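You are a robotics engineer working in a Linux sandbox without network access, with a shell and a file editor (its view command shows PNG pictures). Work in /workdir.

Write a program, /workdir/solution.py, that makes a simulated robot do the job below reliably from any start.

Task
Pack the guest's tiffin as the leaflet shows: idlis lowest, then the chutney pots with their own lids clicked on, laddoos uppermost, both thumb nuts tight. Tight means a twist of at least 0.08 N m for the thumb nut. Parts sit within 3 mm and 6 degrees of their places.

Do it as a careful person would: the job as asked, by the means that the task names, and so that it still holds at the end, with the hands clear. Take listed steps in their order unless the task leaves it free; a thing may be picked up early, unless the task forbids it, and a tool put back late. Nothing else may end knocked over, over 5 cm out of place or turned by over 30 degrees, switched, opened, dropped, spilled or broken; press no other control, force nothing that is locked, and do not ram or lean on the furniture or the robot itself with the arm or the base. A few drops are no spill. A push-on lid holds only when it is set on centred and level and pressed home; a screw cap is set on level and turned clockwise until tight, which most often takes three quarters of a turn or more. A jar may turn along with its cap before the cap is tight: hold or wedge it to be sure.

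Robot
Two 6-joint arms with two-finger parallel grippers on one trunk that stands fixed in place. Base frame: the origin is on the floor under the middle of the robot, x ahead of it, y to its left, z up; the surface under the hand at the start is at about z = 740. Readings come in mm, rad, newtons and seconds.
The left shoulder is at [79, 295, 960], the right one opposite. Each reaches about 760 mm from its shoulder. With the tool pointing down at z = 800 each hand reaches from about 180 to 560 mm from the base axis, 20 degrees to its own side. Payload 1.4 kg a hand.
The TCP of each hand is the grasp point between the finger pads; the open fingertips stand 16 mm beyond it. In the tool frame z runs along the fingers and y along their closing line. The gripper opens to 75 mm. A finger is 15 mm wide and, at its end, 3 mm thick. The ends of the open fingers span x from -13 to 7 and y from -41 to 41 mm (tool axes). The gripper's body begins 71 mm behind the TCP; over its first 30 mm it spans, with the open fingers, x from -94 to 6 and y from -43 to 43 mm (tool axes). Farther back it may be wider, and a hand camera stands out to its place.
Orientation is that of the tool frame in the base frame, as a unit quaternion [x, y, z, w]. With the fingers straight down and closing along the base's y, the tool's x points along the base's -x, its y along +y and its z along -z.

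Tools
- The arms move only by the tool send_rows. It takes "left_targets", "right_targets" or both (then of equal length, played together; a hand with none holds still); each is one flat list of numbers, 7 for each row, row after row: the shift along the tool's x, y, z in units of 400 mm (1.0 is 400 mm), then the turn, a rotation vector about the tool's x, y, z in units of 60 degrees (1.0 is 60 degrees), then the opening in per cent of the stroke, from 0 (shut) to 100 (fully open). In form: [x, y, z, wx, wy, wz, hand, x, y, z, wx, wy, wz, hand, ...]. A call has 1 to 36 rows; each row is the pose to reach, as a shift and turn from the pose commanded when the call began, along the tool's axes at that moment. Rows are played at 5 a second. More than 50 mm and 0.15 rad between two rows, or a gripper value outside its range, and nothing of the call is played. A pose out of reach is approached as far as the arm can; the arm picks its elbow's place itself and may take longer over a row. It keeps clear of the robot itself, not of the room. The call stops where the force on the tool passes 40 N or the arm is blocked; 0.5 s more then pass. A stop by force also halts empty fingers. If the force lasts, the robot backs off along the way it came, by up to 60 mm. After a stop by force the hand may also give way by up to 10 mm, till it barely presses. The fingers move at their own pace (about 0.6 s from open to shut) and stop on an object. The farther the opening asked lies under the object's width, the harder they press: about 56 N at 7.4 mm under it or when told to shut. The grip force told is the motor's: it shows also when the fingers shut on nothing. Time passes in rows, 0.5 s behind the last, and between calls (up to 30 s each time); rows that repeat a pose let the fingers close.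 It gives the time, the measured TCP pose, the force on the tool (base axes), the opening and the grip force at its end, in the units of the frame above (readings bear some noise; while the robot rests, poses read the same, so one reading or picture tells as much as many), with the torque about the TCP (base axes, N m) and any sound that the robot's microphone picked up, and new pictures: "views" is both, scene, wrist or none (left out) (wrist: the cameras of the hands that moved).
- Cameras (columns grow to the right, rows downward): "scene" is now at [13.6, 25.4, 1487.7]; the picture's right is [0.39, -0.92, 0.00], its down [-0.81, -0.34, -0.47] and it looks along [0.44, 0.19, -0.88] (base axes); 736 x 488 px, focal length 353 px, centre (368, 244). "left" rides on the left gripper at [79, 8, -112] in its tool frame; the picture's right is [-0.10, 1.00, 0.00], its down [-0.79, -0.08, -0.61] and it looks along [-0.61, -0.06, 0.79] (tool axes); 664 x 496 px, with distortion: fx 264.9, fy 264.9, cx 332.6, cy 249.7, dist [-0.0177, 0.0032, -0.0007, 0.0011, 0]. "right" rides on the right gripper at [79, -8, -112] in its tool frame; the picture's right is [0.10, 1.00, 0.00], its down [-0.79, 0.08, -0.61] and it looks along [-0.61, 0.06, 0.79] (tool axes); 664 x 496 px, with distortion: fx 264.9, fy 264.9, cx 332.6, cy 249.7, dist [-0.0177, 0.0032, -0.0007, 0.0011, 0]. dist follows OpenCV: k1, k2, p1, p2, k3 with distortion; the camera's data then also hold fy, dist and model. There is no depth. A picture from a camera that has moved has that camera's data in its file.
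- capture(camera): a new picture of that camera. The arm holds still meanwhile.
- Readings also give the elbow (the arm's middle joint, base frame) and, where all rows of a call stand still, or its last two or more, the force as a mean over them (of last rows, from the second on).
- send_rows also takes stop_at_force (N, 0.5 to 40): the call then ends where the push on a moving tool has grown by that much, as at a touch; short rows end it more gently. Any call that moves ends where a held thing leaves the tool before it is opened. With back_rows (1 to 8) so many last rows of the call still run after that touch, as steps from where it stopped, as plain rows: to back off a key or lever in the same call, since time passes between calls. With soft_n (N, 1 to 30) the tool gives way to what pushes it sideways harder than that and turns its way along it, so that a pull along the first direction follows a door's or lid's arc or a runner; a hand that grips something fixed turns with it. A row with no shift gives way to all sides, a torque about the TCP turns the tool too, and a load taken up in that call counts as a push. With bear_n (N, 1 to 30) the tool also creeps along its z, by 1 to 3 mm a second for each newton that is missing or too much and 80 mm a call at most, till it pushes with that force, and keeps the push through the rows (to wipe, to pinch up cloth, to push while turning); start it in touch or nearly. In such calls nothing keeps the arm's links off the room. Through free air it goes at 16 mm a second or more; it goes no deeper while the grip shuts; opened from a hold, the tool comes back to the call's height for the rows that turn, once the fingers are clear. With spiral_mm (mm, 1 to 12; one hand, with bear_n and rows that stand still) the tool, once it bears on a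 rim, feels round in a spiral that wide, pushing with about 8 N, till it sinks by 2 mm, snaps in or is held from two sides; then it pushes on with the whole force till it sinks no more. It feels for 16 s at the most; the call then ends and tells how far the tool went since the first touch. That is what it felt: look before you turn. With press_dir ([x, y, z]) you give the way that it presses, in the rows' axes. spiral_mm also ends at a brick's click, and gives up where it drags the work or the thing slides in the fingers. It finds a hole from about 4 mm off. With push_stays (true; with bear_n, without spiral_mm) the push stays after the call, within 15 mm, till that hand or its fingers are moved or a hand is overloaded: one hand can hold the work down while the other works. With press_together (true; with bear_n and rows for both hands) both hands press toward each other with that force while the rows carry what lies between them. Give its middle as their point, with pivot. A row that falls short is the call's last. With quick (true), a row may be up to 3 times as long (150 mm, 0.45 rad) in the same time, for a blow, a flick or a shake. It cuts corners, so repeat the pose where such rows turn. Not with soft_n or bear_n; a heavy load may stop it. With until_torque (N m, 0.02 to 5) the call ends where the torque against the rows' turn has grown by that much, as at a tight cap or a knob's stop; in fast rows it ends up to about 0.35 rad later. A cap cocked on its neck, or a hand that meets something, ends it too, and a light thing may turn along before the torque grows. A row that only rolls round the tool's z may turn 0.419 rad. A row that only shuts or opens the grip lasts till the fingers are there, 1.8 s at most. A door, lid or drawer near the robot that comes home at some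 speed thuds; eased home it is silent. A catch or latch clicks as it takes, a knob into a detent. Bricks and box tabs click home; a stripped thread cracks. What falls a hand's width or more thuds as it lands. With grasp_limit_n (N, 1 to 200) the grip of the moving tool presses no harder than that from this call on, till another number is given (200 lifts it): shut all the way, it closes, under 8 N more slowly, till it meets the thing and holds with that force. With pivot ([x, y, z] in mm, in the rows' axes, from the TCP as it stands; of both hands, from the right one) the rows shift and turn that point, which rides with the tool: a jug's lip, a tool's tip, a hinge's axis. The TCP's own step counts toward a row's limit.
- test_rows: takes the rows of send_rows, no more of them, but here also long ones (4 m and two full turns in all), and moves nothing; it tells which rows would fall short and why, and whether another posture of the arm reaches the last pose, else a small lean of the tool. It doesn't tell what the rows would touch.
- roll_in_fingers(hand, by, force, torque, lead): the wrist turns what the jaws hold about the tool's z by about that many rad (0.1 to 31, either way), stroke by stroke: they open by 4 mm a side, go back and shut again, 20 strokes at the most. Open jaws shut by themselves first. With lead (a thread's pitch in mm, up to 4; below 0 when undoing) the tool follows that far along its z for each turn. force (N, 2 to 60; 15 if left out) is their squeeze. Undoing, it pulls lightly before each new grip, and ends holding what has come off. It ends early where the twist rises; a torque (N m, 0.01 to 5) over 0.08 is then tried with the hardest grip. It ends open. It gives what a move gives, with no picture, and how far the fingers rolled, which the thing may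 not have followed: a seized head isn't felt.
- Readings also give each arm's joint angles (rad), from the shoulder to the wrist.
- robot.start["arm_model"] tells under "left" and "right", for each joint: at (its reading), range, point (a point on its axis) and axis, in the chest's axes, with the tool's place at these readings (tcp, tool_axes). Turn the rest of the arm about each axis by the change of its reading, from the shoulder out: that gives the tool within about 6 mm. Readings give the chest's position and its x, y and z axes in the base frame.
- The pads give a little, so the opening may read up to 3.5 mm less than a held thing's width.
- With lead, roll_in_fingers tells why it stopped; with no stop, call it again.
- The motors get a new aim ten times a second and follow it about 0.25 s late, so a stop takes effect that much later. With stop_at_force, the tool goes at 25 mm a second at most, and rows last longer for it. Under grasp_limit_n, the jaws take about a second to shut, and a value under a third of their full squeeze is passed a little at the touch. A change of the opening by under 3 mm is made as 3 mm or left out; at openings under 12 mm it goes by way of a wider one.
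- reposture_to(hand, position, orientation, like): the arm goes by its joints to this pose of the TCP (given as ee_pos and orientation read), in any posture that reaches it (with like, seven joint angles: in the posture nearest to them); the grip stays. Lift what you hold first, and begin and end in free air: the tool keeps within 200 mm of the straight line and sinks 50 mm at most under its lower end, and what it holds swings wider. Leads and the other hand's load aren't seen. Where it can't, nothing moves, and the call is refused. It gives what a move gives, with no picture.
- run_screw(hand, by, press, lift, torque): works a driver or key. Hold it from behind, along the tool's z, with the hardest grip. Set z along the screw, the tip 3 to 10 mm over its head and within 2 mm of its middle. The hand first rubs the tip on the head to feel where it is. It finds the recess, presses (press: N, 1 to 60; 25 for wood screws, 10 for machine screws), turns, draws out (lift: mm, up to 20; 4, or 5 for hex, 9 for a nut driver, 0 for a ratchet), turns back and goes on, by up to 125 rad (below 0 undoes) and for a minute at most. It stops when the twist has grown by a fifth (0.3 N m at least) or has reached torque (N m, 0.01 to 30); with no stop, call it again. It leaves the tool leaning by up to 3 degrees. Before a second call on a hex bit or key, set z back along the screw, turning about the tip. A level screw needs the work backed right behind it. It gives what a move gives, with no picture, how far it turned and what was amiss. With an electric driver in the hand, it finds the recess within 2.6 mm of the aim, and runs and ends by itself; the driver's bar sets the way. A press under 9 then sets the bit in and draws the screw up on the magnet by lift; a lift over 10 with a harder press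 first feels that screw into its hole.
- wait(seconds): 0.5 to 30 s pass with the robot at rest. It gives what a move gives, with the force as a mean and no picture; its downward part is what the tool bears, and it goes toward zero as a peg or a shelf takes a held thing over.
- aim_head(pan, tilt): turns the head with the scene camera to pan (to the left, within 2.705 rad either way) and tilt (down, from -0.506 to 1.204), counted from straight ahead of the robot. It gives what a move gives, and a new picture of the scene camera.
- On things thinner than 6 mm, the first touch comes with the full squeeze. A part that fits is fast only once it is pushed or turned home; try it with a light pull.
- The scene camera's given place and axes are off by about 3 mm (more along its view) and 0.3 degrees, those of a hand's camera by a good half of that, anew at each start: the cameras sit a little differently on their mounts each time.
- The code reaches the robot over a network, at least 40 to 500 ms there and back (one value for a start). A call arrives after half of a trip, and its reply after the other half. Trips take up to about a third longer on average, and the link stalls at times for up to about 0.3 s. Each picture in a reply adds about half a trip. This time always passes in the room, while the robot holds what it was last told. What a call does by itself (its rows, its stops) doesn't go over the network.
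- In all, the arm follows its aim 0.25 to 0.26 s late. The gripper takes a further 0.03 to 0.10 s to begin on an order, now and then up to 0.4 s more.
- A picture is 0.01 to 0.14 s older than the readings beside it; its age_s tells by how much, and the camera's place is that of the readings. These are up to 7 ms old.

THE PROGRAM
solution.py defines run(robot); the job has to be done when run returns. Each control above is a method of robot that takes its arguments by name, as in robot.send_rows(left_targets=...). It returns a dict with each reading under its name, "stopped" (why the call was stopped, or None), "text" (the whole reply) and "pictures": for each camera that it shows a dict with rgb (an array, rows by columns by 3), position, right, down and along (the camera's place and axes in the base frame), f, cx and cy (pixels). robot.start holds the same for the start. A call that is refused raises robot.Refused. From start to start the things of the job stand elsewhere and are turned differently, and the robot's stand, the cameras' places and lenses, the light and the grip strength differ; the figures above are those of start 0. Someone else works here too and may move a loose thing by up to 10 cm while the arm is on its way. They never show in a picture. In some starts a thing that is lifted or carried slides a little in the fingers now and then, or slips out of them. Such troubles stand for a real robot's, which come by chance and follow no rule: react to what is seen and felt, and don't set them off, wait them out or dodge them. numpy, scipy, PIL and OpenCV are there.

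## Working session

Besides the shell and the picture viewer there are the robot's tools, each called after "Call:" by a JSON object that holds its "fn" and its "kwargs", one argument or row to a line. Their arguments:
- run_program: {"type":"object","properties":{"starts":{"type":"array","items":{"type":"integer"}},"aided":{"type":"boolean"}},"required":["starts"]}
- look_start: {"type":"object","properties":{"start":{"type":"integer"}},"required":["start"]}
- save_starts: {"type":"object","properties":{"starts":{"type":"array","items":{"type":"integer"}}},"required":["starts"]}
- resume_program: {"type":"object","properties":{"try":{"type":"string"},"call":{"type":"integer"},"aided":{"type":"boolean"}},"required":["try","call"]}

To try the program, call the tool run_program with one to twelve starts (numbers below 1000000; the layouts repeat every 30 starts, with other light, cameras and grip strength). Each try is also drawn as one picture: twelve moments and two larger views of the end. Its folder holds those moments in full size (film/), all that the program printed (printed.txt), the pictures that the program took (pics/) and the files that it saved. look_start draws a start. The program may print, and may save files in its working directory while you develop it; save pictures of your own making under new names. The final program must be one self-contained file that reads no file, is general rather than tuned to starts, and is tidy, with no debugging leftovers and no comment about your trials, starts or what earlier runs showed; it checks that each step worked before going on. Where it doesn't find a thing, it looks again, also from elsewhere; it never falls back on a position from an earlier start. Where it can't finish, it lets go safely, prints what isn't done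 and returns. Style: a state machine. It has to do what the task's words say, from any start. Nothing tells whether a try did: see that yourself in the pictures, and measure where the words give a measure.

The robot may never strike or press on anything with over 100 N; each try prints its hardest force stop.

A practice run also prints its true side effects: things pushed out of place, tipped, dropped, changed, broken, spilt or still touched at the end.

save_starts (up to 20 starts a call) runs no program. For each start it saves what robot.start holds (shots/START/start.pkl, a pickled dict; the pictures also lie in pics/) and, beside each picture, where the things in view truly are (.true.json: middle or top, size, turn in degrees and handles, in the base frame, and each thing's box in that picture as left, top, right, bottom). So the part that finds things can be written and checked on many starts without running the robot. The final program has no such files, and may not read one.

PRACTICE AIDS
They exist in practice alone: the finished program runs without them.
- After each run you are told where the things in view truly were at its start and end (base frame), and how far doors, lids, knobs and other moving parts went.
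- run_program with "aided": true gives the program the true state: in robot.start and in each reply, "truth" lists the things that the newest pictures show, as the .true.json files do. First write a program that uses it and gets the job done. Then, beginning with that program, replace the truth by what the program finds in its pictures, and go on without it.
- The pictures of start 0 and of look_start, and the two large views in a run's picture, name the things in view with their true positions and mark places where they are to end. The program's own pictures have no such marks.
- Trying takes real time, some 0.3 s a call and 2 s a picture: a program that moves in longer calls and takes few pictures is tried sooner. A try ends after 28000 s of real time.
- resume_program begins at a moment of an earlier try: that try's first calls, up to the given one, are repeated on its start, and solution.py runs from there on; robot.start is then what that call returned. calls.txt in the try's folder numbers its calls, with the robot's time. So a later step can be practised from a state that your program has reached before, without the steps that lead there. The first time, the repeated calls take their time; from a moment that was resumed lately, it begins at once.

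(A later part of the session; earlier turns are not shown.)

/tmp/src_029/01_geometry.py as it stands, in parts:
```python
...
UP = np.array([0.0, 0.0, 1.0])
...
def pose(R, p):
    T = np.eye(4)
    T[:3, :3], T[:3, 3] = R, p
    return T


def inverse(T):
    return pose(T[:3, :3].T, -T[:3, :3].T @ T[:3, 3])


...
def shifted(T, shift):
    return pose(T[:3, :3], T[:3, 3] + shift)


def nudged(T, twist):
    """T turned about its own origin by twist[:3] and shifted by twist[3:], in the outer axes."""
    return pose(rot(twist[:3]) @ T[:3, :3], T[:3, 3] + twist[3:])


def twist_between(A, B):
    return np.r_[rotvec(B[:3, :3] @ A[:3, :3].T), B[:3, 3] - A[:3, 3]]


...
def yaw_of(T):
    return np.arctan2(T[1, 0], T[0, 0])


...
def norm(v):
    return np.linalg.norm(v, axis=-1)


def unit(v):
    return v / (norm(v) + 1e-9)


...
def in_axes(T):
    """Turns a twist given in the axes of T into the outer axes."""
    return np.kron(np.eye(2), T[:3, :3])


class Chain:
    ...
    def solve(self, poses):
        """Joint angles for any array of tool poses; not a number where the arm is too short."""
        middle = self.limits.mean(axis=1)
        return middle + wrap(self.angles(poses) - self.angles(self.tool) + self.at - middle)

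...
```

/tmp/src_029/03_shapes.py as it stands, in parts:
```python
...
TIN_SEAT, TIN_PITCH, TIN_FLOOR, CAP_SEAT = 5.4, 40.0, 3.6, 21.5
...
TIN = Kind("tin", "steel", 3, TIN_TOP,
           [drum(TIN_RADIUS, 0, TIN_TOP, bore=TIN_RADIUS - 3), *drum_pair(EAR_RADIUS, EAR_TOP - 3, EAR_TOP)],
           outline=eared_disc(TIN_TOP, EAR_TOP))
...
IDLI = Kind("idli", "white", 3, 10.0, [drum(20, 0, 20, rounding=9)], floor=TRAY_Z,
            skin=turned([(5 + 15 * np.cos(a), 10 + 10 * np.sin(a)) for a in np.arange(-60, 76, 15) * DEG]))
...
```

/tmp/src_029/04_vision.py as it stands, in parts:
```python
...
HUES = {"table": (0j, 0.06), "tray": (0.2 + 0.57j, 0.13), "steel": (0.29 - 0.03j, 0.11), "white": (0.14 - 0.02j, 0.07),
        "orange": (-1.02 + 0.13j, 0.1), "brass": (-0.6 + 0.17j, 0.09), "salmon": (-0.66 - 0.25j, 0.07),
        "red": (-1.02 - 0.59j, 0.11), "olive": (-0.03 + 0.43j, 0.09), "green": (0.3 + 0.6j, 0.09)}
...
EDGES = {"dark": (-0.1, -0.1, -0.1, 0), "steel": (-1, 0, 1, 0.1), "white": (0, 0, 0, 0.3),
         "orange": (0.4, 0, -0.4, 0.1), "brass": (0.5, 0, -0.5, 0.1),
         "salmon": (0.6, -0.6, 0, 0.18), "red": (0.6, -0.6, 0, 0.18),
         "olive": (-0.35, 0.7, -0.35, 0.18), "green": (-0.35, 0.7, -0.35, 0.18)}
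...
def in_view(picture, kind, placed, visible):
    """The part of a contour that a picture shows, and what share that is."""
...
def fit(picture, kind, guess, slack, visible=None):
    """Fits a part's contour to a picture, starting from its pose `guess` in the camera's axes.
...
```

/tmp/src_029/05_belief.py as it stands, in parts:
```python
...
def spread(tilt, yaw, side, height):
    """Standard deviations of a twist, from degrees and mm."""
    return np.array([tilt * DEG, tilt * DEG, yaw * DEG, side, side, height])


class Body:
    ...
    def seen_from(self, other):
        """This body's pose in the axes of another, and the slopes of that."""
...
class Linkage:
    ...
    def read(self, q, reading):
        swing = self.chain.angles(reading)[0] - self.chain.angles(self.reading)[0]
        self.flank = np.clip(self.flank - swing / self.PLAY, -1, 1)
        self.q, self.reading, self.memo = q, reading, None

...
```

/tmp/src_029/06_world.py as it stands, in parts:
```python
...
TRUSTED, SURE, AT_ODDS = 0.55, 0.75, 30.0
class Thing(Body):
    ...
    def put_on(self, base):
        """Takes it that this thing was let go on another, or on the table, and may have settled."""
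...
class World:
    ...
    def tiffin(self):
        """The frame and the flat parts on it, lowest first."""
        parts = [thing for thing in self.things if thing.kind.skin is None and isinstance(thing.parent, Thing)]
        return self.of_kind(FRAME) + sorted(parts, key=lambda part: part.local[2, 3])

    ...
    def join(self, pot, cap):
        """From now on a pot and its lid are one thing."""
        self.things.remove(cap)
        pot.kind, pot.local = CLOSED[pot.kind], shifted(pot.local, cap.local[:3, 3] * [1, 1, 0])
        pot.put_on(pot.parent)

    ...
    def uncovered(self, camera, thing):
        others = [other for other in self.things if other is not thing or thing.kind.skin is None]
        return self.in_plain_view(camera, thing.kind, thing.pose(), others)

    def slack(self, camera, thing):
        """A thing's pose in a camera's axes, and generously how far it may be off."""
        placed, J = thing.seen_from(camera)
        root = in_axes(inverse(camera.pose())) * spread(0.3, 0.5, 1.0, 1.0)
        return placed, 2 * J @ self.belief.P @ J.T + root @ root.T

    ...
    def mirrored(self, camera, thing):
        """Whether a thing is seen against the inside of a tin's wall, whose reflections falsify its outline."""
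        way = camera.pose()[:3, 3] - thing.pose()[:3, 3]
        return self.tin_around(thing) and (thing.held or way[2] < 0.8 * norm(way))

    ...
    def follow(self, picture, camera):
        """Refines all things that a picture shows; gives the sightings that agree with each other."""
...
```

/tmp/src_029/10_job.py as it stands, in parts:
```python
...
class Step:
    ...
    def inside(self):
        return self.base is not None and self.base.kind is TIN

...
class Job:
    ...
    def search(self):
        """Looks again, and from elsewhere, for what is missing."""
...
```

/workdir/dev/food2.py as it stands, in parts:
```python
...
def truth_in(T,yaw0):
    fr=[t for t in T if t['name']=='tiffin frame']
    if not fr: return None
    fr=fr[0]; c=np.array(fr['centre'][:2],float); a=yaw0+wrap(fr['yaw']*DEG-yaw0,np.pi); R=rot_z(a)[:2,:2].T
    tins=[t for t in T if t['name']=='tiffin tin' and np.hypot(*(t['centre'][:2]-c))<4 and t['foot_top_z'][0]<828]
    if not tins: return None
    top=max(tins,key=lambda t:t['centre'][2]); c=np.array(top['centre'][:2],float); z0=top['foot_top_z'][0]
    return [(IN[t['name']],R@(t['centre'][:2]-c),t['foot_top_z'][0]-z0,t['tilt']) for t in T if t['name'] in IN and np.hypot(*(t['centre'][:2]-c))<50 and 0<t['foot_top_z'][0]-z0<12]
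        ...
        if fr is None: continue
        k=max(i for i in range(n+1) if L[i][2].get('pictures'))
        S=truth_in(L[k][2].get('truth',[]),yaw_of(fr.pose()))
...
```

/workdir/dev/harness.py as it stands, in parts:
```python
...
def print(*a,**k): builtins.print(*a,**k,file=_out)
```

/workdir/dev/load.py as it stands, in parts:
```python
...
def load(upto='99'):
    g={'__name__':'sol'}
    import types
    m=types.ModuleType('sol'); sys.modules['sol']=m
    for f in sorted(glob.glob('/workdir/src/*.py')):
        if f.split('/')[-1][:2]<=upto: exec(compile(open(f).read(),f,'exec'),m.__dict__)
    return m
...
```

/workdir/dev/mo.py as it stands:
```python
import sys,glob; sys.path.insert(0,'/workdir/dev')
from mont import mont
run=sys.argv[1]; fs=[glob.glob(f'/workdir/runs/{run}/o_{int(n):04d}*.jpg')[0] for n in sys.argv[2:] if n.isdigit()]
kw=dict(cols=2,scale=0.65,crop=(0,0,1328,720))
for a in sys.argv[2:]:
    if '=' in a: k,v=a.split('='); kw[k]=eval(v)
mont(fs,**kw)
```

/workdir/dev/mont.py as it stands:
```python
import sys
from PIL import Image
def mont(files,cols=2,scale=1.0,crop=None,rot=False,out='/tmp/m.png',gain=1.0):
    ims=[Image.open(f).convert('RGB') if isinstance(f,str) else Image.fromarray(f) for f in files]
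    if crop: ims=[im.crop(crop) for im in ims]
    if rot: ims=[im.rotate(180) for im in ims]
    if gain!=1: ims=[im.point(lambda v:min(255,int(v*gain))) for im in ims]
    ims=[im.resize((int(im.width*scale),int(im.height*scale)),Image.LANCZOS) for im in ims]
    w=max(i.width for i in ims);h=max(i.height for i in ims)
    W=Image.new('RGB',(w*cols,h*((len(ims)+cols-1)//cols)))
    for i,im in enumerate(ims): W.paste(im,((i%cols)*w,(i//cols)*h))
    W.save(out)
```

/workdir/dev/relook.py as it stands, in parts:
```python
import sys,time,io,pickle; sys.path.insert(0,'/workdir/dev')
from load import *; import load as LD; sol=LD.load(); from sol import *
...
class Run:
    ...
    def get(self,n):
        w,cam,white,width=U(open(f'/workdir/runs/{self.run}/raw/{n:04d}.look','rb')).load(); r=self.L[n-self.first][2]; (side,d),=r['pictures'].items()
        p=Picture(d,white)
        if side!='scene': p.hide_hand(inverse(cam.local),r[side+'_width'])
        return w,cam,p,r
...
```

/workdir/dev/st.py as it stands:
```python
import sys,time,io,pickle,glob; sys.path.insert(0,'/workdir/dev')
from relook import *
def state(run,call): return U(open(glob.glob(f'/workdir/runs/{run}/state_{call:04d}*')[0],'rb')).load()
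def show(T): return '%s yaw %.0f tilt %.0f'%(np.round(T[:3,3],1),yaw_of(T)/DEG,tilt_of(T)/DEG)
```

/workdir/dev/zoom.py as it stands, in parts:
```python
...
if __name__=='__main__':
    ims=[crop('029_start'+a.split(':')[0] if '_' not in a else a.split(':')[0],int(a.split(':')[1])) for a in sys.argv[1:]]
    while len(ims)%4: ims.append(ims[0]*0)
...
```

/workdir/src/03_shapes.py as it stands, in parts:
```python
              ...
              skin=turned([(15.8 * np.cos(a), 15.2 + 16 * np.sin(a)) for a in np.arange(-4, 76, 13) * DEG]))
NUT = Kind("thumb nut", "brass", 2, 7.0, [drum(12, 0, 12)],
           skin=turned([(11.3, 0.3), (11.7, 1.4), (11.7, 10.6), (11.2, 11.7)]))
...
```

View /tmp/m.png

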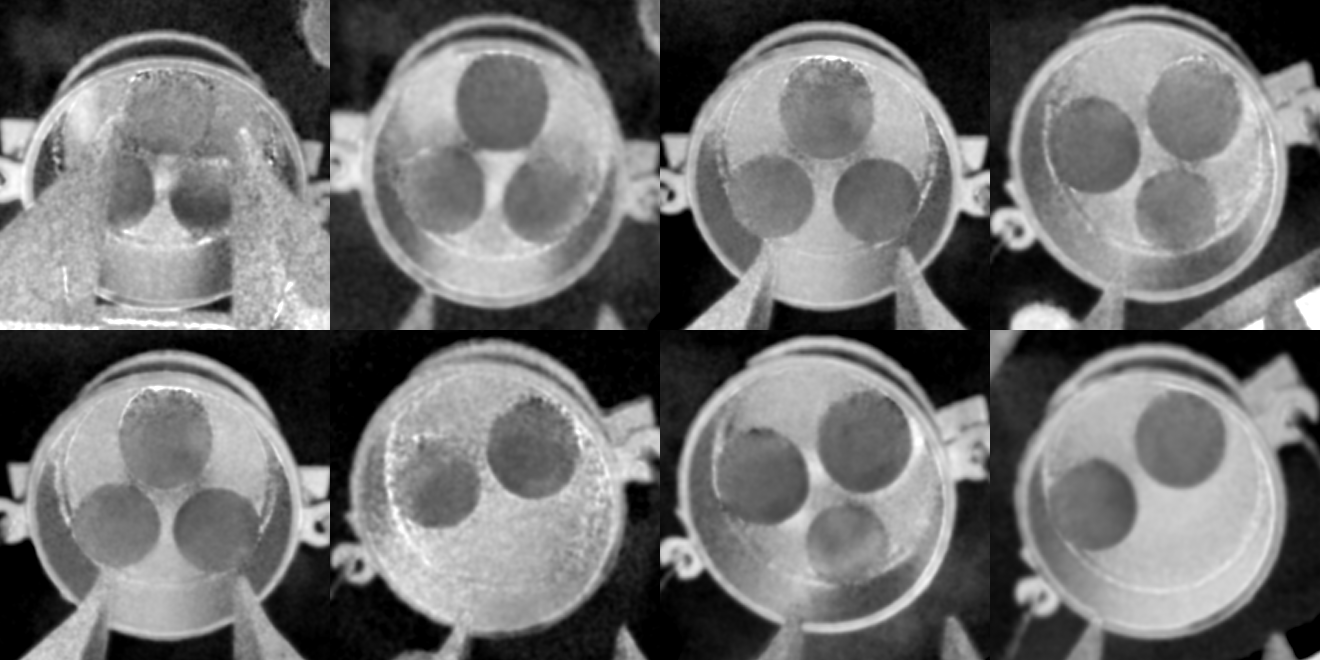

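```bash
cd /workdir/dev && export OMP_NUM_THREADS=1 && cat > intin.py <<'E'
# fit variants for things resting in tins, against truth
from food2 import *
import os,re
def cases(run,letters,every=1):
    R=Run(run); ns=sorted(int(os.path.basename(f)[:4]) for f in glob.glob(f'/workdir/runs/{run}/raw/*.look'))
    for n in ns[::every]:
        r=R.L[n][2]
        if 'scene' in r['pictures']: continue
        S=truth_in(r.get('truth',[]),0.)
        if not S or not [s for s in S if s[0] in letters and s[2]<=4]: continue
        w,cam,p,r=R.get(n); tins=[t for t in w.tiffin() if t.kind is TIN]
        if not tins: continue
        tin=tins[-1]; mine=[t for t in w.things if t.parent is tin]
        if not mine or norm(cam.pose()[:3,3]-tin.pose()[:3,3])>300: continue
        S=truth_in(r['truth'],yaw_of(tin.pose())); out=[]
        for th in mine:
            C=[s for s in S if norm(s[1]-th.local[:2,3])<9 and s[2]<=4]
            if C: th.put_on(tin); th.local=pose(np.eye(3),[*C[0][1],TIN_FLOOR]); out.append(th)
        w.things,keep=[t for t in w.things if t not in out],w.things
        hold={t:t.local for t in out}; w.follow(p,cam); w.things=keep
        for th in out:
            th.local=hold[th]
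            if not w.mirrored(cam,th) and in_view(p,th.kind,th.seen_from(cam)[0],w.uncovered(cam,th))[3]>0.3: yield n,w,cam,p,th
def trial(w,cam,p,th,looks,off,sigma=2.0):
    true=th.seen_from(cam)[0]; Rc=inverse(cam.pose())[:3,:3]
    root=in_axes(inverse(cam.pose()))*spread(0.3,0.5,sigma,0.5); slack=root@root.T
    guess=shifted(true,Rc@off); s=fit(p,looks,guess,2*slack+(in_axes(inverse(cam.pose()))*spread(0.3,0.5,1,1))@(in_axes(inverse(cam.pose()))*spread(0.3,0.5,1,1)).T,w.uncovered(cam,th))
    if not s: return [np.nan]*2+[0,0]
    H=s.root; mis=s.pull-H@twist_between(s.placed,guess); t=slack@H.T@np.linalg.solve(H@slack@H.T+np.eye(len(H)),mis)
    e=Rc.T@(nudged(guess,t)[:3,3]-true[:3,3]); u=unit((th.pose()[:3,3]-cam.pose()[:3,3])*[1,1,0])
    return [e@u,e@np.cross(UP,u),s.support,s.seen]
def report(res):
    for name,A in res.items():
        A=np.array(A,float); 
        for lo,hi in ((0.25,0.7),(0.7,1.1)):
            B=A[(A[:,4]>lo)&(A[:,4]<=hi)]
            if not len(B): continue
            ok=B[:,2]>TRUSTED; e=norm(B[ok,:2])
            print('%-12s seen>%.2f n %d ok %.2f sup %.2f mean %s rms %.2f  >2: %d >3: %d'%(name,lo,len(B),ok.mean(),np.median(B[:,2]),B[ok,:2].mean(0),np.sqrt((e**2).mean()),(e>2).sum(),(e>3).sum()))
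E
cat > /tmp/t6.py <<'E'
import sys; sys.path.insert(0,'/workdir/dev')
from intin import *
_c=sol.contrast
def contrast(colour,inside,outside):
    if not colour.startswith('iv'): return _c(colour,inside,outside)
    a,b=inside.mean(-1)+3,outside.mean(-1)+3
    d=(outside[...,2]-outside[...,0])/b-(inside[...,2]-inside[...,0])/a
    if colour=='iv1': return d*(a+b)/2
    if colour=='iv2': return 1.5*d*(a+b)/2
    if colour=='iv3': return d*(40+(a+b)/2)
    if colour=='iv4': return d*(40+(a+b)/2)+0.05*norm(inside-outside)
sol.contrast=contrast
V={'old':IDLI}
for k in ('iv1','iv2','iv3','iv4'): sol.HUES[k]=HUES['white']; V[k]=replace(IDLI,colour=k)
res={k:[] for k in V}; rng=np.random.default_rng(0)
for run in sys.argv[1:]:
    for n,w,cam,p,th in cases('029_start'+run,'i',2):
        off=np.r_[rng.normal(0,1.5,2),0]; seen=in_view(p,th.kind,th.seen_from(cam)[0],w.uncovered(cam,th))[3]
        for k,looks in V.items(): res[k].append(trial(w,cam,p,th,looks,off)+[seen])
report(res)
E
(python3 /tmp/t6.py 62 64 65 69 73 76 > /tmp/a.txt & python3 /tmp/t6.py 77 78 85 87 88 > /tmp/b.txt; wait); cat /tmp/a.txt /tmp/b.txt
```

```text
old          seen>0.25 n 81 ok 0.84 sup 0.72 mean [ 2.   -0.34] rms 3.11  >2: 29 >3: 28
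old          seen>0.70 n 54 ok 0.91 sup 0.76 mean [ 0.29 -0.09] rms 1.70  >2: 4 >3: 4
iv1          seen>0.25 n 81 ok 0.11 sup 0.00 mean [ 0.28 -0.04] rms 1.09  >2: 0 >3: 0
iv1          seen>0.70 n 54 ok 0.22 sup 0.41 mean [ 0.84 -0.21] rms 1.28  >2: 2 >3: 0
iv2          seen>0.25 n 81 ok 0.25 sup 0.00 mean [ 0.8  -0.34] rms 1.70  >2: 3 >3: 1
iv2          seen>0.70 n 54 ok 0.57 sup 0.60 mean [ 0.49 -0.08] rms 1.09  >2: 2 >3: 0
iv3          seen>0.25 n 81 ok 0.36 sup 0.47 mean [ 0.87 -0.21] rms 1.84  >2: 5 >3: 2
iv3          seen>0.70 n 54 ok 0.70 sup 0.69 mean [ 0.5  -0.13] rms 1.09  >2: 2 >3: 0
iv4          seen>0.25 n 81 ok 0.57 sup 0.57 mean [ 0.93 -0.39] rms 1.99  >2: 8 >3: 5
iv4          seen>0.70 n 54 ok 0.87 sup 0.73 mean [ 0.44 -0.12] rms 1.06  >2: 1 >3: 0
old          seen>0.25 n 115 ok 0.87 sup 0.79 mean [ 1.43 -0.05] rms 2.71  >2: 32 >3: 29
old          seen>0.70 n 82 ok 0.94 sup 0.77 mean [ 1.25 -0.17] rms 2.49  >2: 19 >3: 15
iv1          seen>0.25 n 115 ok 0.14 sup 0.00 mean [ 0.76 -0.19] rms 1.12  >2: 1 >3: 0
iv1          seen>0.70 n 82 ok 0.30 sup 0.43 mean [ 0.49 -0.15] rms 1.38  >2: 3 >3: 1
iv2          seen>0.25 n 115 ok 0.36 sup 0.45 mean [ 0.95 -0.16] rms 1.68  >2: 7 >3: 3
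iv2          seen>0.70 n 82 ok 0.62 sup 0.62 mean [ 0.55 -0.14] rms 1.32  >2: 4 >3: 2
iv3          seen>0.25 n 115 ok 0.55 sup 0.58 mean [ 1.07 -0.3 ] rms 1.95  >2: 19 >3: 8
iv3          seen>0.70 n 82 ok 0.76 sup 0.69 mean [ 0.55 -0.14] rms 1.36  >2: 6 >3: 3
iv4          seen>0.25 n 115 ok 0.70 sup 0.64 mean [ 0.79 -0.31] rms 2.87  >2: 25 >3: 12
iv4          seen>0.70 n 82 ok 0.87 sup 0.73 mean [ 0.6  -0.21] rms 1.40  >2: 9 >3: 3
```

```bash
cd /workdir/dev && export OMP_NUM_THREADS=1 && for r in $(ls ../runs | grep 029_); do python3 food2.py gr $r | tail -n +2 | tail -2 | sed "s/^/${r: -2} /; s/ z4 t0//g"; python3 food2.py d $r | tail -n +2 | tail -1 | sed "s/^/${r: -2} /; s/ z4 t0//g"; done
```

```text
62 484 6: T(+1.0 -2.0) E(+1.0 -1.8) | 7: T(-1.0 +0.0) E(-0.7 -0.8)
62 517 6: T(+1.0 -2.0) E(+1.3 -1.7) | 7: T(-1.0 +0.0) E(-1.4 -0.2)
62 1184 11: T(+0.4 +0.0) E(+0.4 +0.7) | 12: T(-1.6 +2.2) E(-1.1 +1.7) | 13: T(+0.4 +0.0) E(-0.1 -0.3) | 14: T(-0.3 -0.7) E(-0.9 -0.4)
64 436 6: T(-1.0 +0.0) E(-1.0 -0.2) | 7: T(+1.0 +0.0) E(+1.8 -0.1)
64 485 6: T(-1.0 +0.0) E(-0.5 -0.1) | 7: T(+2.0 +0.0) E(+1.7 -0.1)
64 1128 11: T(-1.0 +0.8) E(-0.7 +0.6) | 12: T(-0.4 +1.6) E(-0.3 +0.5) | 13: T(+0.4 +0.9) E(+0.1 +0.4) | 14: T(-0.9 -0.6) E(-0.8 -0.1)
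65 526 6: T(+0.0 -1.5) E(-0.4 -1.2) | 7: T(-1.7 +1.2) E(-0.8 +0.2)
65 576 6: T(+0.0 -1.5) E(-0.6 -1.2) | 7: T(-1.7 +1.2) E(-1.9 +0.3)
65 1369 11: T(-0.1 +0.7) E(-0.7 +0.2) | 12: T(-0.6 -0.2) E(-0.9 +0.1) | 13: T(+0.8 +0.2) E(+0.6 +0.7) | 14: T(+0.8 +0.2) E(+0.8 +0.4)
69 427 6: T(+0.1 -1.1) E(+0.1 -0.3) | 7: T(-0.2 -0.1) E(+0.8 -0.7)
69 461 6: T(+0.1 -1.1) E(-0.0 -0.2) | 7: T(+0.1 -1.1) E(+0.7 -1.8)
69 1017 11: T(-0.9 -0.2) E(-1.1 +0.2) | 12: T(-0.9 -0.2) E(-0.4 +0.1) | 13: T(-0.1 -0.7) E(+0.6 -0.8) | 14: T(-1.3 +1.2) E(-1.8 +0.4)
73 437 6: T(+0.1 -0.4) E(+0.7 +0.4) | 7: T(+0.0 +0.6) E(-0.1 +0.5)
73 481 6: T(+0.1 -0.4) E(+0.6 +0.4) | 7: T(+0.0 +0.6) E(-0.3 +0.5)
73 1077 11: T(+1.2 -0.2) E(+0.6 -0.1) | 12: T(+1.2 -0.2) E(+1.4 -0.2) | 13: T(+0.4 +0.5) E(+0.5 -0.2) | 14: T(-1.0 +0.4) E(-0.8 -0.0)
76 410 6: T(-0.0 +1.0) E(+0.0 +1.5) | 7: T(+1.0 +0.0) E(+1.4 +0.3)
76 454 6: T(-0.0 +1.0) E(-0.1 +1.4) | 7: T(+3.0 +1.0) E(+2.0 +0.6)
76 1053 11: T(-1.3 -0.1) E(-1.6 -0.2) | 12: T(-1.3 -0.1) E(-0.7 -0.4) | 13: T(-0.1 +1.5) E(+0.7 +1.3) | 14: T(+0.7 +1.0) E(+0.4 +0.6)
77 720 6: T(-0.2 +0.3) E(+0.0 +0.4) | 7: T(-0.2 +0.3) E(+0.6 -0.1)
77 756 6: T(-0.2 +0.3) E(+0.4 +0.1) | 7: T(+1.0 -0.4) E(-0.0 -0.7)
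77 1380 11: T(+0.7 +0.0) E(+0.0 -0.3) | 12: T(+1.7 -0.2) E(+2.3 -0.1) | 13: T(+0.7 +0.0) E(+0.1 -0.1) | 14: T(-2.2 +0.9) E(-1.9 +0.2)
78 538 6: T(-0.0 +0.8) E(-0.1 +0.7) | 7: T(-1.0 -0.2) E(+0.1 -0.2)
78 573 6: T(-0.0 +0.8) E(-0.4 +0.8) | 7: T(-0.9 -2.2) E(-0.2 -1.6)
78 1187 11: T(-0.1 +1.1) E(-0.5 +1.5) | 12: T(-0.1 +1.1) E(+0.6 +0.8) | 13: T(+0.7 +0.5) E(+0.5 -0.7) | 14: T(-0.1 +1.1) E(-1.0 +0.4)
84 772 6: T(+1.3 +0.7) E(+1.5 -0.4) | 7: T(-2.6 -0.1) E(-2.7 -0.0)
84 806 6: T(+1.3 +0.7) E(+1.7 -0.1) | 7: T(-0.6 +0.3) E(-0.4 +0.7)
84 1462 11: T(-0.1 -0.8) E(+0.2 -0.5) | 12: T(-0.3 +0.6) E(+0.1 +1.0) | 13: T(-0.3 +0.6) E(-0.1 +0.8) | 14: T(+0.5 -0.0) E(+0.4 -0.4)
85 637 6: T(+0.0 -1.0) E(-0.4 -0.6) | 7: T(+1.0 -1.0) E(+1.6 -1.2)
85 680 6: T(+0.0 -2.0) E(-0.2 -1.0) | 7: T(+2.0 +1.0) E(+1.6 +0.8)
85 1061 11: T(-1.0 +0.0) E(-0.4 -0.1) | 12: T(+0.4 +0.0) E(+0.3 +0.2) | 13: T(+0.4 -1.4) E(-0.1 -0.6) | 14: T(+0.4 +0.0) E(+0.4 +0.6)
88 470 6: T(-1.2 +0.0) E(-0.4 -0.7) | 7: T(-0.9 -0.9) E(-1.5 -0.2)
88 510 6: T(-1.2 +0.0) E(-0.4 -0.7) | 7: T(-1.2 +0.0) E(-1.7 +0.4)
88 1155 11: T(-0.9 -0.2) E(-0.3 -0.0) | 12: T(+0.1 -0.6) E(+0.4 -0.1) | 13: T(+1.4 +0.0) E(+0.7 -0.2) | 14: T(+1.0 -0.9) E(+1.8 -0.8)
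```

```bash
cd /workdir/dev && export OMP_NUM_THREADS=1 && cat > /tmp/t6.py <<'E'
import sys,copy; sys.path.insert(0,'/workdir/dev')
from intin import *
def unshaded(p,blur,floor):
    q=copy.copy(p); C=cv2.GaussianBlur(p.colours,(0,0),blur); q.colours=100*C/(C.mean(2,keepdims=True)+floor); q.light=np.full_like(p.light,100); return q
V={}
for blur,gain,floor in ((1.0,2,3),(1.0,4,3),(1.5,3,3),(1.5,5,3),(2.2,4,3),(2.2,7,3),(1.5,4,10)):
    k='%.1f/%d/%d'%(blur,gain,floor); sol.HUES[k]=HUES['white']; sol.EDGES[k]=(gain,0,-gain,0); V[k]=(replace(IDLI,colour=k),blur,floor)
def contrast(colour, inside, outside):
    *weights, plain = EDGES[colour]
    d=(inside - outside) @ np.array(weights, np.float32)
    return np.maximum(d, plain * norm(inside - outside)) if plain or colour=='dark' else d
sol.contrast=contrast
res={k:[] for k in V}; rng=np.random.default_rng(0)
for run in sys.argv[2:]:
    for n,w,cam,p,th in cases('029_start'+run,'i',2):
        off=np.r_[rng.normal(0,1.5,2),0]; seen=in_view(p,th.kind,th.seen_from(cam)[0],w.uncovered(cam,th))[3]
        for k,(looks,blur,floor) in V.items(): res[k].append(trial(w,cam,unshaded(p,blur,floor),th,looks,off)+[seen,int(run),n])
pickle.dump(res,open(sys.argv[1],'wb'))
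E
cat > /tmp/t7.py <<'E'
import sys; sys.path.insert(0,'/workdir/dev')
from intin import *
a,b=(pickle.load(open(f,'rb')) for f in ('/tmp/a.pkl','/tmp/b.pkl')); report({k:a[k]+b[k] for k in a})
E
(python3 /tmp/t6.py /tmp/a.pkl 62 64 65 69 73 76 88 & python3 /tmp/t6.py /tmp/b.pkl 77 78 85 87; wait); python3 /tmp/t7.py
```

```text
1.0/2/3      seen>0.25 n 196 ok 0.42 sup 0.50 mean [ 1.   -0.26] rms 1.91  >2: 25 >3: 10
1.0/2/3      seen>0.70 n 136 ok 0.71 sup 0.65 mean [ 0.59 -0.15] rms 1.43  >2: 14 >3: 3
1.0/4/3      seen>0.25 n 196 ok 0.57 sup 0.59 mean [ 0.97 -0.23] rms 1.95  >2: 36 >3: 15
1.0/4/3      seen>0.70 n 136 ok 0.80 sup 0.73 mean [ 0.62 -0.15] rms 1.41  >2: 16 >3: 2
1.5/3/3      seen>0.25 n 196 ok 0.45 sup 0.52 mean [ 1.   -0.36] rms 1.97  >2: 29 >3: 12
1.5/3/3      seen>0.70 n 136 ok 0.72 sup 0.66 mean [ 0.62 -0.11] rms 1.48  >2: 16 >3: 1
1.5/5/3      seen>0.25 n 196 ok 0.55 sup 0.60 mean [ 0.86 -0.33] rms 2.35  >2: 37 >3: 16
1.5/5/3      seen>0.70 n 136 ok 0.78 sup 0.69 mean [ 0.61 -0.08] rms 1.47  >2: 16 >3: 2
2.2/4/3      seen>0.25 n 196 ok 0.44 sup 0.52 mean [ 0.87 -0.4 ] rms 2.47  >2: 33 >3: 16
2.2/4/3      seen>0.70 n 136 ok 0.71 sup 0.64 mean [ 0.61 -0.12] rms 1.59  >2: 21 >3: 3
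2.2/7/3      seen>0.25 n 196 ok 0.52 sup 0.56 mean [ 0.88 -0.3 ] rms 2.39  >2: 36 >3: 17
2.2/7/3      seen>0.70 n 136 ok 0.74 sup 0.67 mean [ 0.62 -0.08] rms 1.58  >2: 22 >3: 3
1.5/4/10     seen>0.25 n 196 ok 0.41 sup 0.48 mean [ 0.59 -0.28] rms 2.04  >2: 21 >3: 6
1.5/4/10     seen>0.70 n 136 ok 0.74 sup 0.65 mean [ 0.49 -0.14] rms 1.36  >2: 13 >3: 1
```

```bash
cd /workdir && sed -n 668,800p runs/029_start85/out.txt | grep -v "fingers\|== choose" | cut -c1-190 | sed 's/thumb nut/nut/; s/ inhand.*//' | grep -v settle | head -90
```

```text
#936 == fetch step 16 handle
  #940 look 2 handle 1.00/0.93 [260.6 231.6 740. ] yaw 96.2 tilt 0.1 | truth [257. 231. 761.] yaw -84 tilt 0 z [740.0, 783.0]
  #942 look 2 handle 1.00/0.77 [260.6 231.6 740. ] yaw 96.2 tilt 0.1 | truth [257. 231. 761.] yaw -84 tilt 0 z [740.0, 783.0]
  #947 look 2 handle 1.00/0.53 [257.4 232.8 753.5] yaw 96.0 tilt 0.7 | truth [253. 232. 775.] yaw -84 tilt 1 z [752.0, 797.0]
#947 == put_in step 16 handle
  #949 look 3 handle UNSEEN [308.9 -18.7 916.8] yaw 90.0 tilt 0.7 | truth [305. -19. 938.] yaw -90 tilt 0 z [916.0, 960.0]
  #951 look 3 handle UNSEEN [308.5 -18.3 905.4] yaw 89.8 tilt 0.5 | truth [305. -18. 927.] yaw -90 tilt 0 z [905.0, 949.0]
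  #955 look 3 handle UNSEEN [309.3 -19.8 908.8] yaw 89.6 tilt 0.2 | truth [305. -20. 931.] yaw -90 tilt 1 z [909.0, 952.0]
  #957 look 3 handle UNSEEN [309.8 -20.1 890.3] yaw 89.6 tilt 0.2 | truth [306. -20. 913.] yaw -90 tilt 1 z [891.0, 934.0]
  #959 look 3 handle UNSEEN [309.7 -19.8 889.2] yaw 89.6 tilt 0.4 | truth [306. -20. 912.] yaw -90 tilt 1 z [889.0, 934.0]
#962 == check step 16 handle
  #963 look 3 handle UNSEEN [309.5 -20.1 889.1] yaw 89.6 tilt 0.4 | truth [306. -20. 912.] yaw -90 tilt 0 z [889.0, 934.0]
  #966 look 2 handle UNSEEN [309.4 -20.3 889. ] yaw 89.6 tilt 0.4 | truth [306. -20. 912.] yaw -90 tilt 0 z [889.0, 934.0]
  #968 look 4 handle 0.86/0.73 [309.4 -20.8 888.9] yaw 89.6 tilt 1.1 | truth [306. -20. 912.] yaw -90 tilt 0 z [889.0, 934.0]
   RESULT handle [ -1.1  -0.2 149.3] yaw -0.1 tilt 1.0 off [-1.1 -0.2 -1.1]
   plan left nut [310.7 136.  740.5] yaw -0.2 tilt 0.3 pitch 0 to [309.7  44.4 900.8] yaw 89.6 tilt 0.0 1.9s
#968 == fetch step 17 nut
  #972 look 3 nut 0.98/1.00 [310.7 136.  740.5] yaw -0.2 tilt 0.3
  #974 look 2 nut 0.92/1.00 [310.7 136.  740.5] yaw -0.2 tilt 0.3
  #979 look 2 nut 1.00/0.48 [307.9 137.3 753. ] yaw -0.2 tilt 0.6
#979 == put_in step 17 nut
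  #981 look 5 nut 0.86/0.46 [311.3  45.4 945.5] yaw 39.9 tilt 0.4
  #983 look 4 nut 0.96/0.48 [308.6  43.8 908.8] yaw 39.3 tilt 0.2
  #987 look 4 nut 1.00/0.46 [308.9  43.8 908.4] yaw 39.3 tilt 0.3
  #991 look 4 nut 1.00/0.46 [310.4  44.8 908.7] yaw 39.6 tilt 0.1
  #996 look 4 nut 0.87/0.48 [309.5  45.4 902.9] yaw 39.7 tilt 0.6
  #998 look 4 nut 0.83/0.48 [310.1  44.8 898.1] yaw 39.9 tilt 0.5
#1003 == check step 17 nut
  #1004 look 4 nut 0.77/1.00 [310.4  45.6 897.9] yaw 89.6 tilt 1.2
  #1007 look 4 nut 1.00/1.00 [310.8  45.7 898. ] yaw 89.7 tilt 3.1
   RESULT nut [ 65.2  -1.5 158.5] yaw -0.1 tilt 3.1 off [ 1.1 -1.5 -2.8]
Setback: the nut does not sit right
   plan left nut [310.8  45.7 898. ] yaw 89.7 tilt 3.1 pitch 8 to [309.4  44.6 900.8] yaw 89.7 tilt 0.0 0.9s
#1007 == fetch step 17 nut
  #1010 look 5 nut 1.00/1.00 [310.5  45.  900. ] yaw 89.7 tilt 2.9
  #1012 look 6 nut 0.92/0.75 [310.5  45.1 900.1] yaw 89.7 tilt 2.5
  #1020 look 5 nut 1.00/0.48 [309.9  45.  912.3] yaw 89.7 tilt 2.4
#1021 == put_in step 17 nut
  #1023 look 5 nut 1.00/0.48 [307.1  44.3 945.1] yaw 119.4 tilt 0.4
  #1025 look 5 nut 1.00/0.48 [308.8  43.4 909.5] yaw 119.9 tilt 0.7
  #1029 look 5 nut 1.00/0.48 [310.8  45.6 907.6] yaw 119.7 tilt 0.1
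  #1033 look 4 nut 1.00/0.48 [310.6  45.3 908.4] yaw 120.2 tilt 0.1
  #1037 look 6 nut 1.00/0.50 [308.6  45.1 903.7] yaw 119.7 tilt 0.8
  #1039 look 5 nut 1.00/0.52 [309.2  45.3 903.3] yaw 120.1 tilt 1.0
    probe (1.6, 0, 0)
  #1041 look 5 nut 1.00/0.50 [309.6  44.6 912.5] yaw 120.0 tilt 0.3
  #1045 look 5 nut 1.00/0.50 [310.1  44.2 908.5] yaw 119.8 tilt 0.5
  #1049 look 4 nut 1.00/0.48 [309.1  44.  907.9] yaw 119.7 tilt 0.4
  #1052 look 5 nut 1.00/0.50 [310.1  43.8 898.7] yaw 119.7 tilt 0.2
#1057 == check step 17 nut
  #1058 look 5 nut 1.00/1.00 [309.9  43.8 898.7] yaw 89.8 tilt 0.6
  #1061 look 4 nut 0.94/1.00 [310.   43.7 898.5] yaw 89.8 tilt 1.1
   RESULT nut [ 62.6  -0.4 158.9] yaw 0.1 tilt 1.1 off [-1.5 -0.4 -2.4]
   plan left nut [376.  114.5 740.5] yaw 0.2 tilt 0.1 pitch 16 to [309.  -83.1 900.8] yaw 89.8 tilt 0.0 1.2s
#1061 == fetch step 18 nut
  #1064 look 2 nut 1.00/1.00 [376.  114.5 740.5] yaw 0.2 tilt 0.1 | truth [373. 114. 746.] yaw 8 tilt 0 z [740.0, 752.0]
  #1066 look 1 nut 1.00/1.00 [376.  114.5 740.5] yaw 0.2 tilt 0.1 | truth [373. 114. 746.] yaw 8 tilt 0 z [740.0, 752.0]
  #1072 look 2 nut 1.00/0.50 [371.9 116.9 753. ] yaw 0.1 tilt 0.8 | truth [369. 117. 759.] yaw 7 tilt 1 z [752.0, 765.0]
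#1072 == put_in step 18 nut
  #1074 look 4 nut 1.00/0.50 [307.4 -82.5 940.9] yaw 49.7 tilt 0.7 | truth [304. -82. 947.] yaw 57 tilt 1 z [941.0, 954.0]
  #1076 look 3 nut 1.00/0.35 [307.8 -81.9 905.4] yaw 49.9 tilt 0.3 | truth [304. -81. 913.] yaw 57 tilt 0 z [907.0, 919.0]
  #1080 look 4 nut 1.00/0.50 [309.3 -84.6 909.5] yaw 49.8 tilt 0.5 | truth [306. -83. 917.] yaw 57 tilt 0 z [911.0, 923.0]
  #1084 look 3 nut 1.00/0.42 [309.6 -83.  907.2] yaw 50.0 tilt 0.2 | truth [306. -81. 915.] yaw 57 tilt 1 z [909.0, 921.0]
  #1089 look 3 nut 1.00/0.35 [308.8 -83.1 903.2] yaw 49.8 tilt 0.6 | truth [305. -82. 911.] yaw 57 tilt 0 z [905.0, 918.0]
  #1091 look 3 nut 1.00/0.33 [309.  -83.3 903.2] yaw 49.7 tilt 0.7 | truth [305. -82. 911.] yaw 57 tilt 0 z [905.0, 918.0]
    probe (1.6, 0, 0)
  #1093 look 4 nut 1.00/0.50 [309.2 -83.6 912. ] yaw 49.8 tilt 0.1 | truth [305. -82. 920.] yaw 57 tilt 1 z [914.0, 927.0]
  #1097 look 3 nut 1.00/0.50 [309.7 -84.9 909.5] yaw 49.7 tilt 0.3 | truth [306. -83. 918.] yaw 57 tilt 1 z [912.0, 924.0]
  #1099 look 3 nut 1.00/0.35 [309.4 -84.4 903. ] yaw 49.8 tilt 0.3 | truth [305. -82. 912.] yaw 57 tilt 1 z [905.0, 918.0]
  #1101 look 3 nut 1.00/0.35 [309.8 -85.  902.7] yaw 50.0 tilt 0.6 | truth [306. -83. 911.] yaw 57 tilt 1 z [905.0, 917.0]
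    probe (-1.6, 0, 0)
  #1103 look 3 nut 1.00/0.42 [307.3 -80.4 909. ] yaw 50.1 tilt 0.4 | truth [303. -79. 917.] yaw 57 tilt 2 z [911.0, 924.0]
  #1107 look 3 nut 1.00/0.44 [309.4 -81.2 908.9] yaw 49.8 tilt 0.1 | truth [305. -79. 917.] yaw 57 tilt 1 z [911.0, 924.0]
  #1109 look 3 nut 0.94/0.35 [308.9 -80.4 902.8] yaw 49.7 tilt 0.2 | truth [305. -79. 912.] yaw 57 tilt 1 z [905.0, 918.0]
  #1111 look 3 nut 1.00/0.33 [309.7 -81.9 902.6] yaw 50.0 tilt 1.1 | truth [306. -80. 912.] yaw 57 tilt 0 z [905.0, 918.0]
#1116 == check step 18 nut
  #1117 look 2 nut UNSEEN [309.1 -81.4 902.9] yaw 89.8 tilt 0.0 | truth [301. -67. 906.] yaw 23 tilt 90 z [890.0, 923.0]
  #1120 look 0 nut UNSEEN [309.1 -81.4 902.9] yaw 89.8 tilt 0.0 | truth [301. -67. 906.] yaw 23 tilt 90 z [890.0, 923.0]
  #1122 look 4 nut UNSEEN [309.1 -81.6 902.9] yaw 89.8 tilt 0.0 | truth [301. -67. 906.] yaw 23 tilt 90 z [890.0, 923.0]
  #1125 look 4 nut UNSEEN [309.1 -81.5 902.9] yaw 89.8 tilt 0.0 | truth [301. -67. 906.] yaw 23 tilt 90 z [890.0, 923.0]
Setback: the nut is not where it was put
#1125 == recover step 18 nut
  #1127 look 4 nut UNSEEN [318.6   2.8 829.8] yaw 89.4 tilt 0.2
  #1129 look 4 nut UNSEEN [318.6   2.9 829.8] yaw 89.4 tilt 0.2
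#1129 == search step 18 nut
  #1134 look 0 nut UNSEEN [318.2   2.9 829.8] yaw 89.5 tilt 0.1
  #1136 look 0 nut UNSEEN [318.2   2.9 829.8] yaw 89.5 tilt 0.1
  #1138 look 0 nut UNSEEN [318.2   2.9 829.8] yaw 89.5 tilt 0.1
  #1140 look 0 nut UNSEEN [318.2   2.9 829.8] yaw 89.5 tilt 0.1
  #1142 look 2 nut UNSEEN [318.3   2.9 829.8] yaw 89.5 tilt 0.2
```

```bash
cd /workdir && export OMP_NUM_THREADS=1 && python3 - <<'E'
import re,glob
for f in sorted(glob.glob('runs/029_*/out.txt')):
    t=open(f).read()
    for blk in re.findall(r'== put_in step 1[78] thumb nut\n(.*?)RESULT thumb nut[^\n]*off (\[.*?\])',t,re.S)+re.findall(r'== put_in step 18 thumb nut\n(.*?)Setback: (the thumb nut is not where)',t,re.S):
        o=[]
        for l in blk[0].split('\n'):
            if 'probe' in l: o.append('P')
            if '== check' in l: o.append('| chk')
            m=re.search(r'thumb nut \S+ \[\s*(\S+)\s+(\S+)\s+(\S+?)\s*\]',l)
            if m and float(m[3])<905.9:
                z=re.search(r'z \[(\S+),',l); o.append(m[3]+('(%s)'%z[1][:3] if z else ''))
        print(f[14:16],' '.join(o),blk[1])
E
python3 dev/mo.py 029_start85 1074 1084 1089 1109 "crop=(300,60,1030,620)" scale=0.85
```

```text
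62 901. | chk 899. 899.7 [-1.3 -0.5 -1.3]
62 904.(905) 904.1(905) P 899.3(901) | chk 898.8(901) 899.8(901) [-0.1  1.6 -1.3]
64 902.8(905) 902.7(905) P 897.9(901) | chk 897.6(901) 898.3(901) [ 1.1 -1.6 -2.4]
64 903.5 903.1 P 903.2 899.7 | chk 895.8 896.6 [-1.7 -1.8 -4.3]
64 903.6 903.7 P 899.2 | chk 898.9 899. [ 0.8 -0.3 -1.9]
65 905.3 900.4 | chk 899.7 899.6 [-0.1  1.6 -1.1]
65 899.4(901) | chk 898.2(901) 897.9(901) [-2.3  0.4 -2.9]
65 900.6(901) | chk 899.8(901) 899.2(901) [ 0.1  1.3 -1.5]
69 901.(901) | chk 900.(901) 900.1(901) [ 1.5 -1.  -0.7]
69 904.4 899.7 | chk 899.4 899.9 [-0.4 -0.7 -0.9]
73 898.7 | chk 898.7 898.4 [ 0.6 -0.6 -2.7]
73 903.9(905) 903.7(905) P 899.(901) | chk 899.5(901) 899.3(901) [-1.5 -0.8 -1.8]
76 900.7(901) | chk 900.2(901) 899.8(901) [ 0.  -1.2 -1. ]
76 904.5 901.1 | chk 899.4 899. [-0.6 -0.8 -1.8]
77 904.4(905) 899.9(901) | chk 899.(901) 899.4(901) [ 1.1  0.9 -1.4]
77 899.5(901) | chk 898.2(901) 898.8(901) [-0.2 -0.7 -2. ]
78 900.8(901) | chk 899.5(901) 899.2(901) [-0.4 -1.8 -1.7]
78 901.2 | chk 900.3 898.9 [-1.2 -0.8 -2. ]
84 899.8 | chk 899.5 899.2 [-0.2 -0.6 -1.8]
84 899.6(901) | chk 899.5(901) 900.1(901) [ 0.5  0.9 -1. ]
85 902.9 898.1 | chk 897.9 898. [ 1.1 -1.5 -2.8]
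85 903.7 903.3 P 898.7 | chk 898.7 898.5 [-1.5 -0.4 -2.4]
85 905.4(907) 903.2(905) 903.2(905) P 903.(905) 902.7(905) P 902.8(905) 902.6(905) | chk 902.9(890) 902.9(890) 902.9(890) 902.9(890) the thumb nut is not where
88 900.1 | chk 899.8 899.3 [ 0.1  0.1 -1.5]
88 900.4(901) | chk 900.3(901) 899.9(901) [-0.7  0.7 -0.9]
```

View /tmp/m.png

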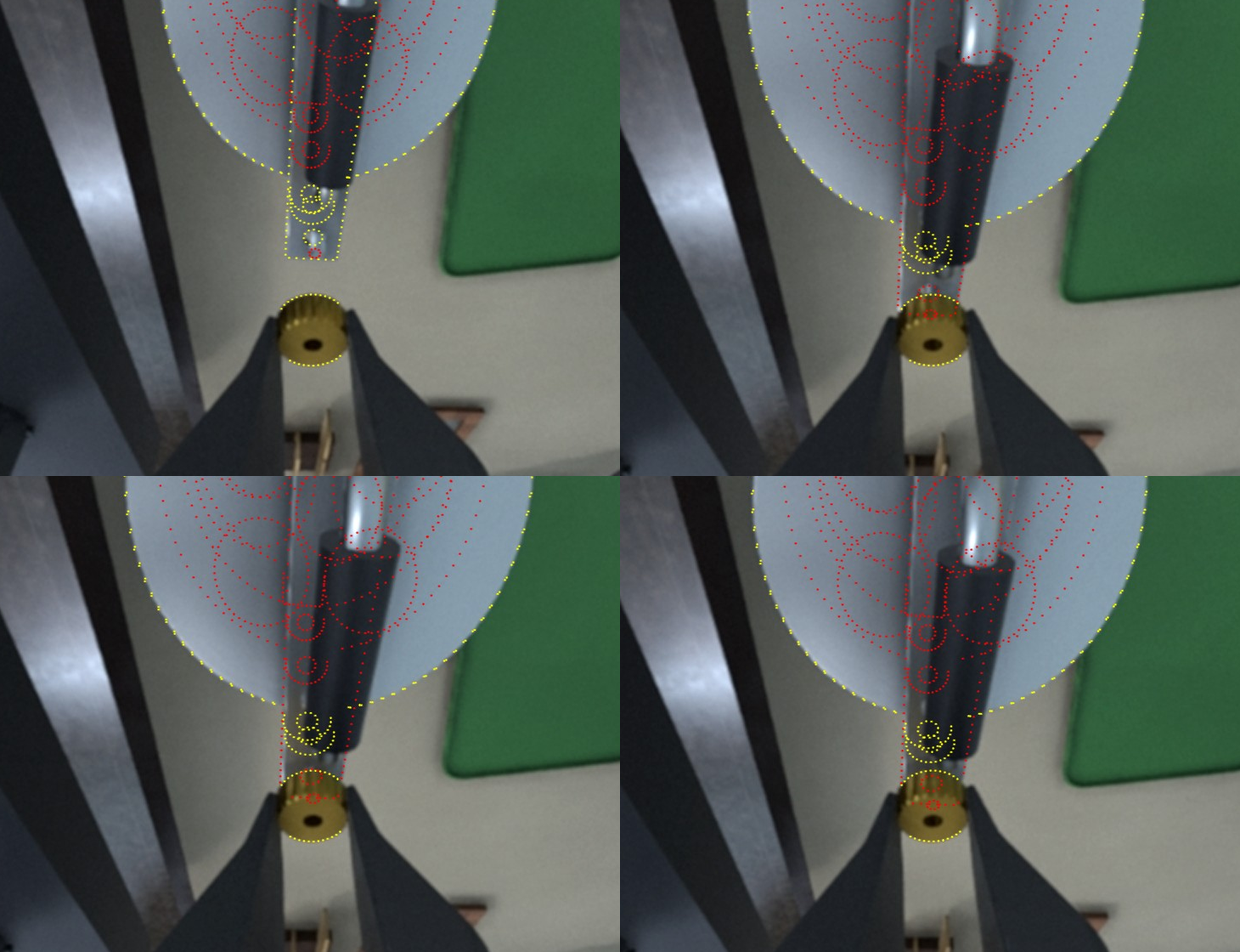

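```bash
cd /workdir && export OMP_NUM_THREADS=1 && python3 - <<'E'
import re,glob,numpy as np
np.set_printoptions(precision=1,suppress=True,linewidth=200)
D={}
for f in sorted(glob.glob('runs/029_*/out.txt')):
    for m in re.finditer(r'RESULT (tin|lid|handle) \[(.*?)\] yaw (\S+) tilt (\S+) off \[(.*?)\]',open(f).read()):
        z=float(m[2].split()[2]); k=m[1]+('%d'%round((z-5)/40) if m[1]=='tin' else '')
        D.setdefault(k,[]).append([*map(float,m[5].split()),float(m[4])])
for k,A in D.items():
    A=np.array(A); print(k,'xy',np.hypot(A[:,0],A[:,1]),'z',A[:,2],'tilt',A[:,3])
E
sed -n 1,18p src/03_shapes.py; grep -c "probe" runs/029_*/out.txt | tr '\n' ' '; for r in runs/029_*; do awk '/== put_in/{s=$6 $7} /probe/{print s}' $r/out.txt; done | sort | uniq -c
```

```text
tin0 xy [0.7 0.4 0.4 0.6 0.6 0.7 1.6 0.4 0.6 1.1 0.3 0.4] z [-0.3 -0.  -0.4 -0.3 -0.1 -0.4 -0.  -0.5 -0.9 -0.4 -0.1 -0.3] tilt [0.2 0.4 0.5 0.7 0.3 0.3 0.6 0.5 0.6 0.4 0.5 0.4]
tin1 xy [0.8 0.8 0.4 0.6 0.8 0.5 0.3 0.6 0.5 0.3 0.4] z [0.2 0.1 0.2 0.2 0.2 0.1 0.3 0.  0.1 0.2 0. ] tilt [0.8 0.4 0.4 0.5 0.3 0.5 0.5 0.4 0.1 0.3 0.4]
tin2 xy [1.4 1.2 1.1 0.9 1.3 0.1 0.5 1.  0.7 0.9 0.2] z [ 0.1  0.8  0.3  0.5  0.1  0.4  0.7 -0.2  0.4  0.3  0.5] tilt [0.2 0.2 0.3 0.3 0.2 0.2 0.3 0.1 0.1 0.2 0.4]
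lid xy [0.9 0.5 1.3 0.9 1.  1.4 1.1 0.5 0.4 0.3 0.1] z [ 0.7 -0.6  1.  -0.5  0.6  0.3  0.7  0.2  0.7 -0.8  0.7] tilt [0.4 0.5 0.3 0.1 0.2 0.3 0.3 0.6 0.1 0.1 0.1]
handle xy [1.  0.9 4.  1.9 0.9 1.3 1.4 1.3 0.2 0.8 1.1 0.5] z [-0.7 -1.1  0.2  0.3 -0.8 -0.9 -0.6  2.3  0.1  0.  -1.1 -0.6] tilt [0.8 1.1 6.6 1.  1.5 2.3 1.5 3.4 1.  0.6 1.  0.2]
# ------------------------------------------------------------------ the parts
# A part's origin is the middle of its foot; its x axis runs through its holes.

ROD_X, ROD_RADIUS, ROD_TOP = 64.1, 3.0, 165.5
PLATE_RADIUS, PLATE_TOP = 54.7, 4.7
TIN_RADIUS, TIN_TOP, EAR_TOP = 52.3, 45.9, 37.5
EAR_RADIUS, HOLE_RADIUS = 9.4, 4.1
LID_TOP, KNOB_RADIUS, KNOB_TOP = 9.1, 11.0, 25.0
STRIP_TOP, GRIP_Z, GRIP_RADIUS = 4.0, 36.0, 7.0
# Heights at which a part comes to rest, above the foot of the one that bears it.
TIN_SEAT, TIN_PITCH, TIN_FLOOR, CAP_SEAT = 5.4, 40.0, 3.6, 21.5
NUT_SEAT = TIN_SEAT + 3 * TIN_PITCH + KNOB_TOP + STRIP_TOP
NUT_SINKS, LEAD = 4.2, 1.0      # onto its rod before the thread takes, and with each turn
NUT_TURNS = (ROD_TOP - NUT_SINKS - NUT_SEAT) / LEAD
TRAY_Z = TABLE_Z + 4.0
IDLI_RING, POT_RING, LADDOO_RING = 26.0, 23.0, 26.5     # of their places, from the middle of a tin


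runs/029_start62/out.txt:1 runs/029_start64/out.txt:3 runs/029_start65/out.txt:7 runs/029_start69/out.txt:0 runs/029_start73/out.txt:1 runs/029_start76/out.txt:0 runs/029_start77/out.txt:0 runs/029_start78/out.txt:0 runs/029_start84/out.txt:0 runs/029_start85/out.txt:3 runs/029_start87/out.txt:0 runs/029_start88/out.txt:0       7 handle
      8 thumbnut
```

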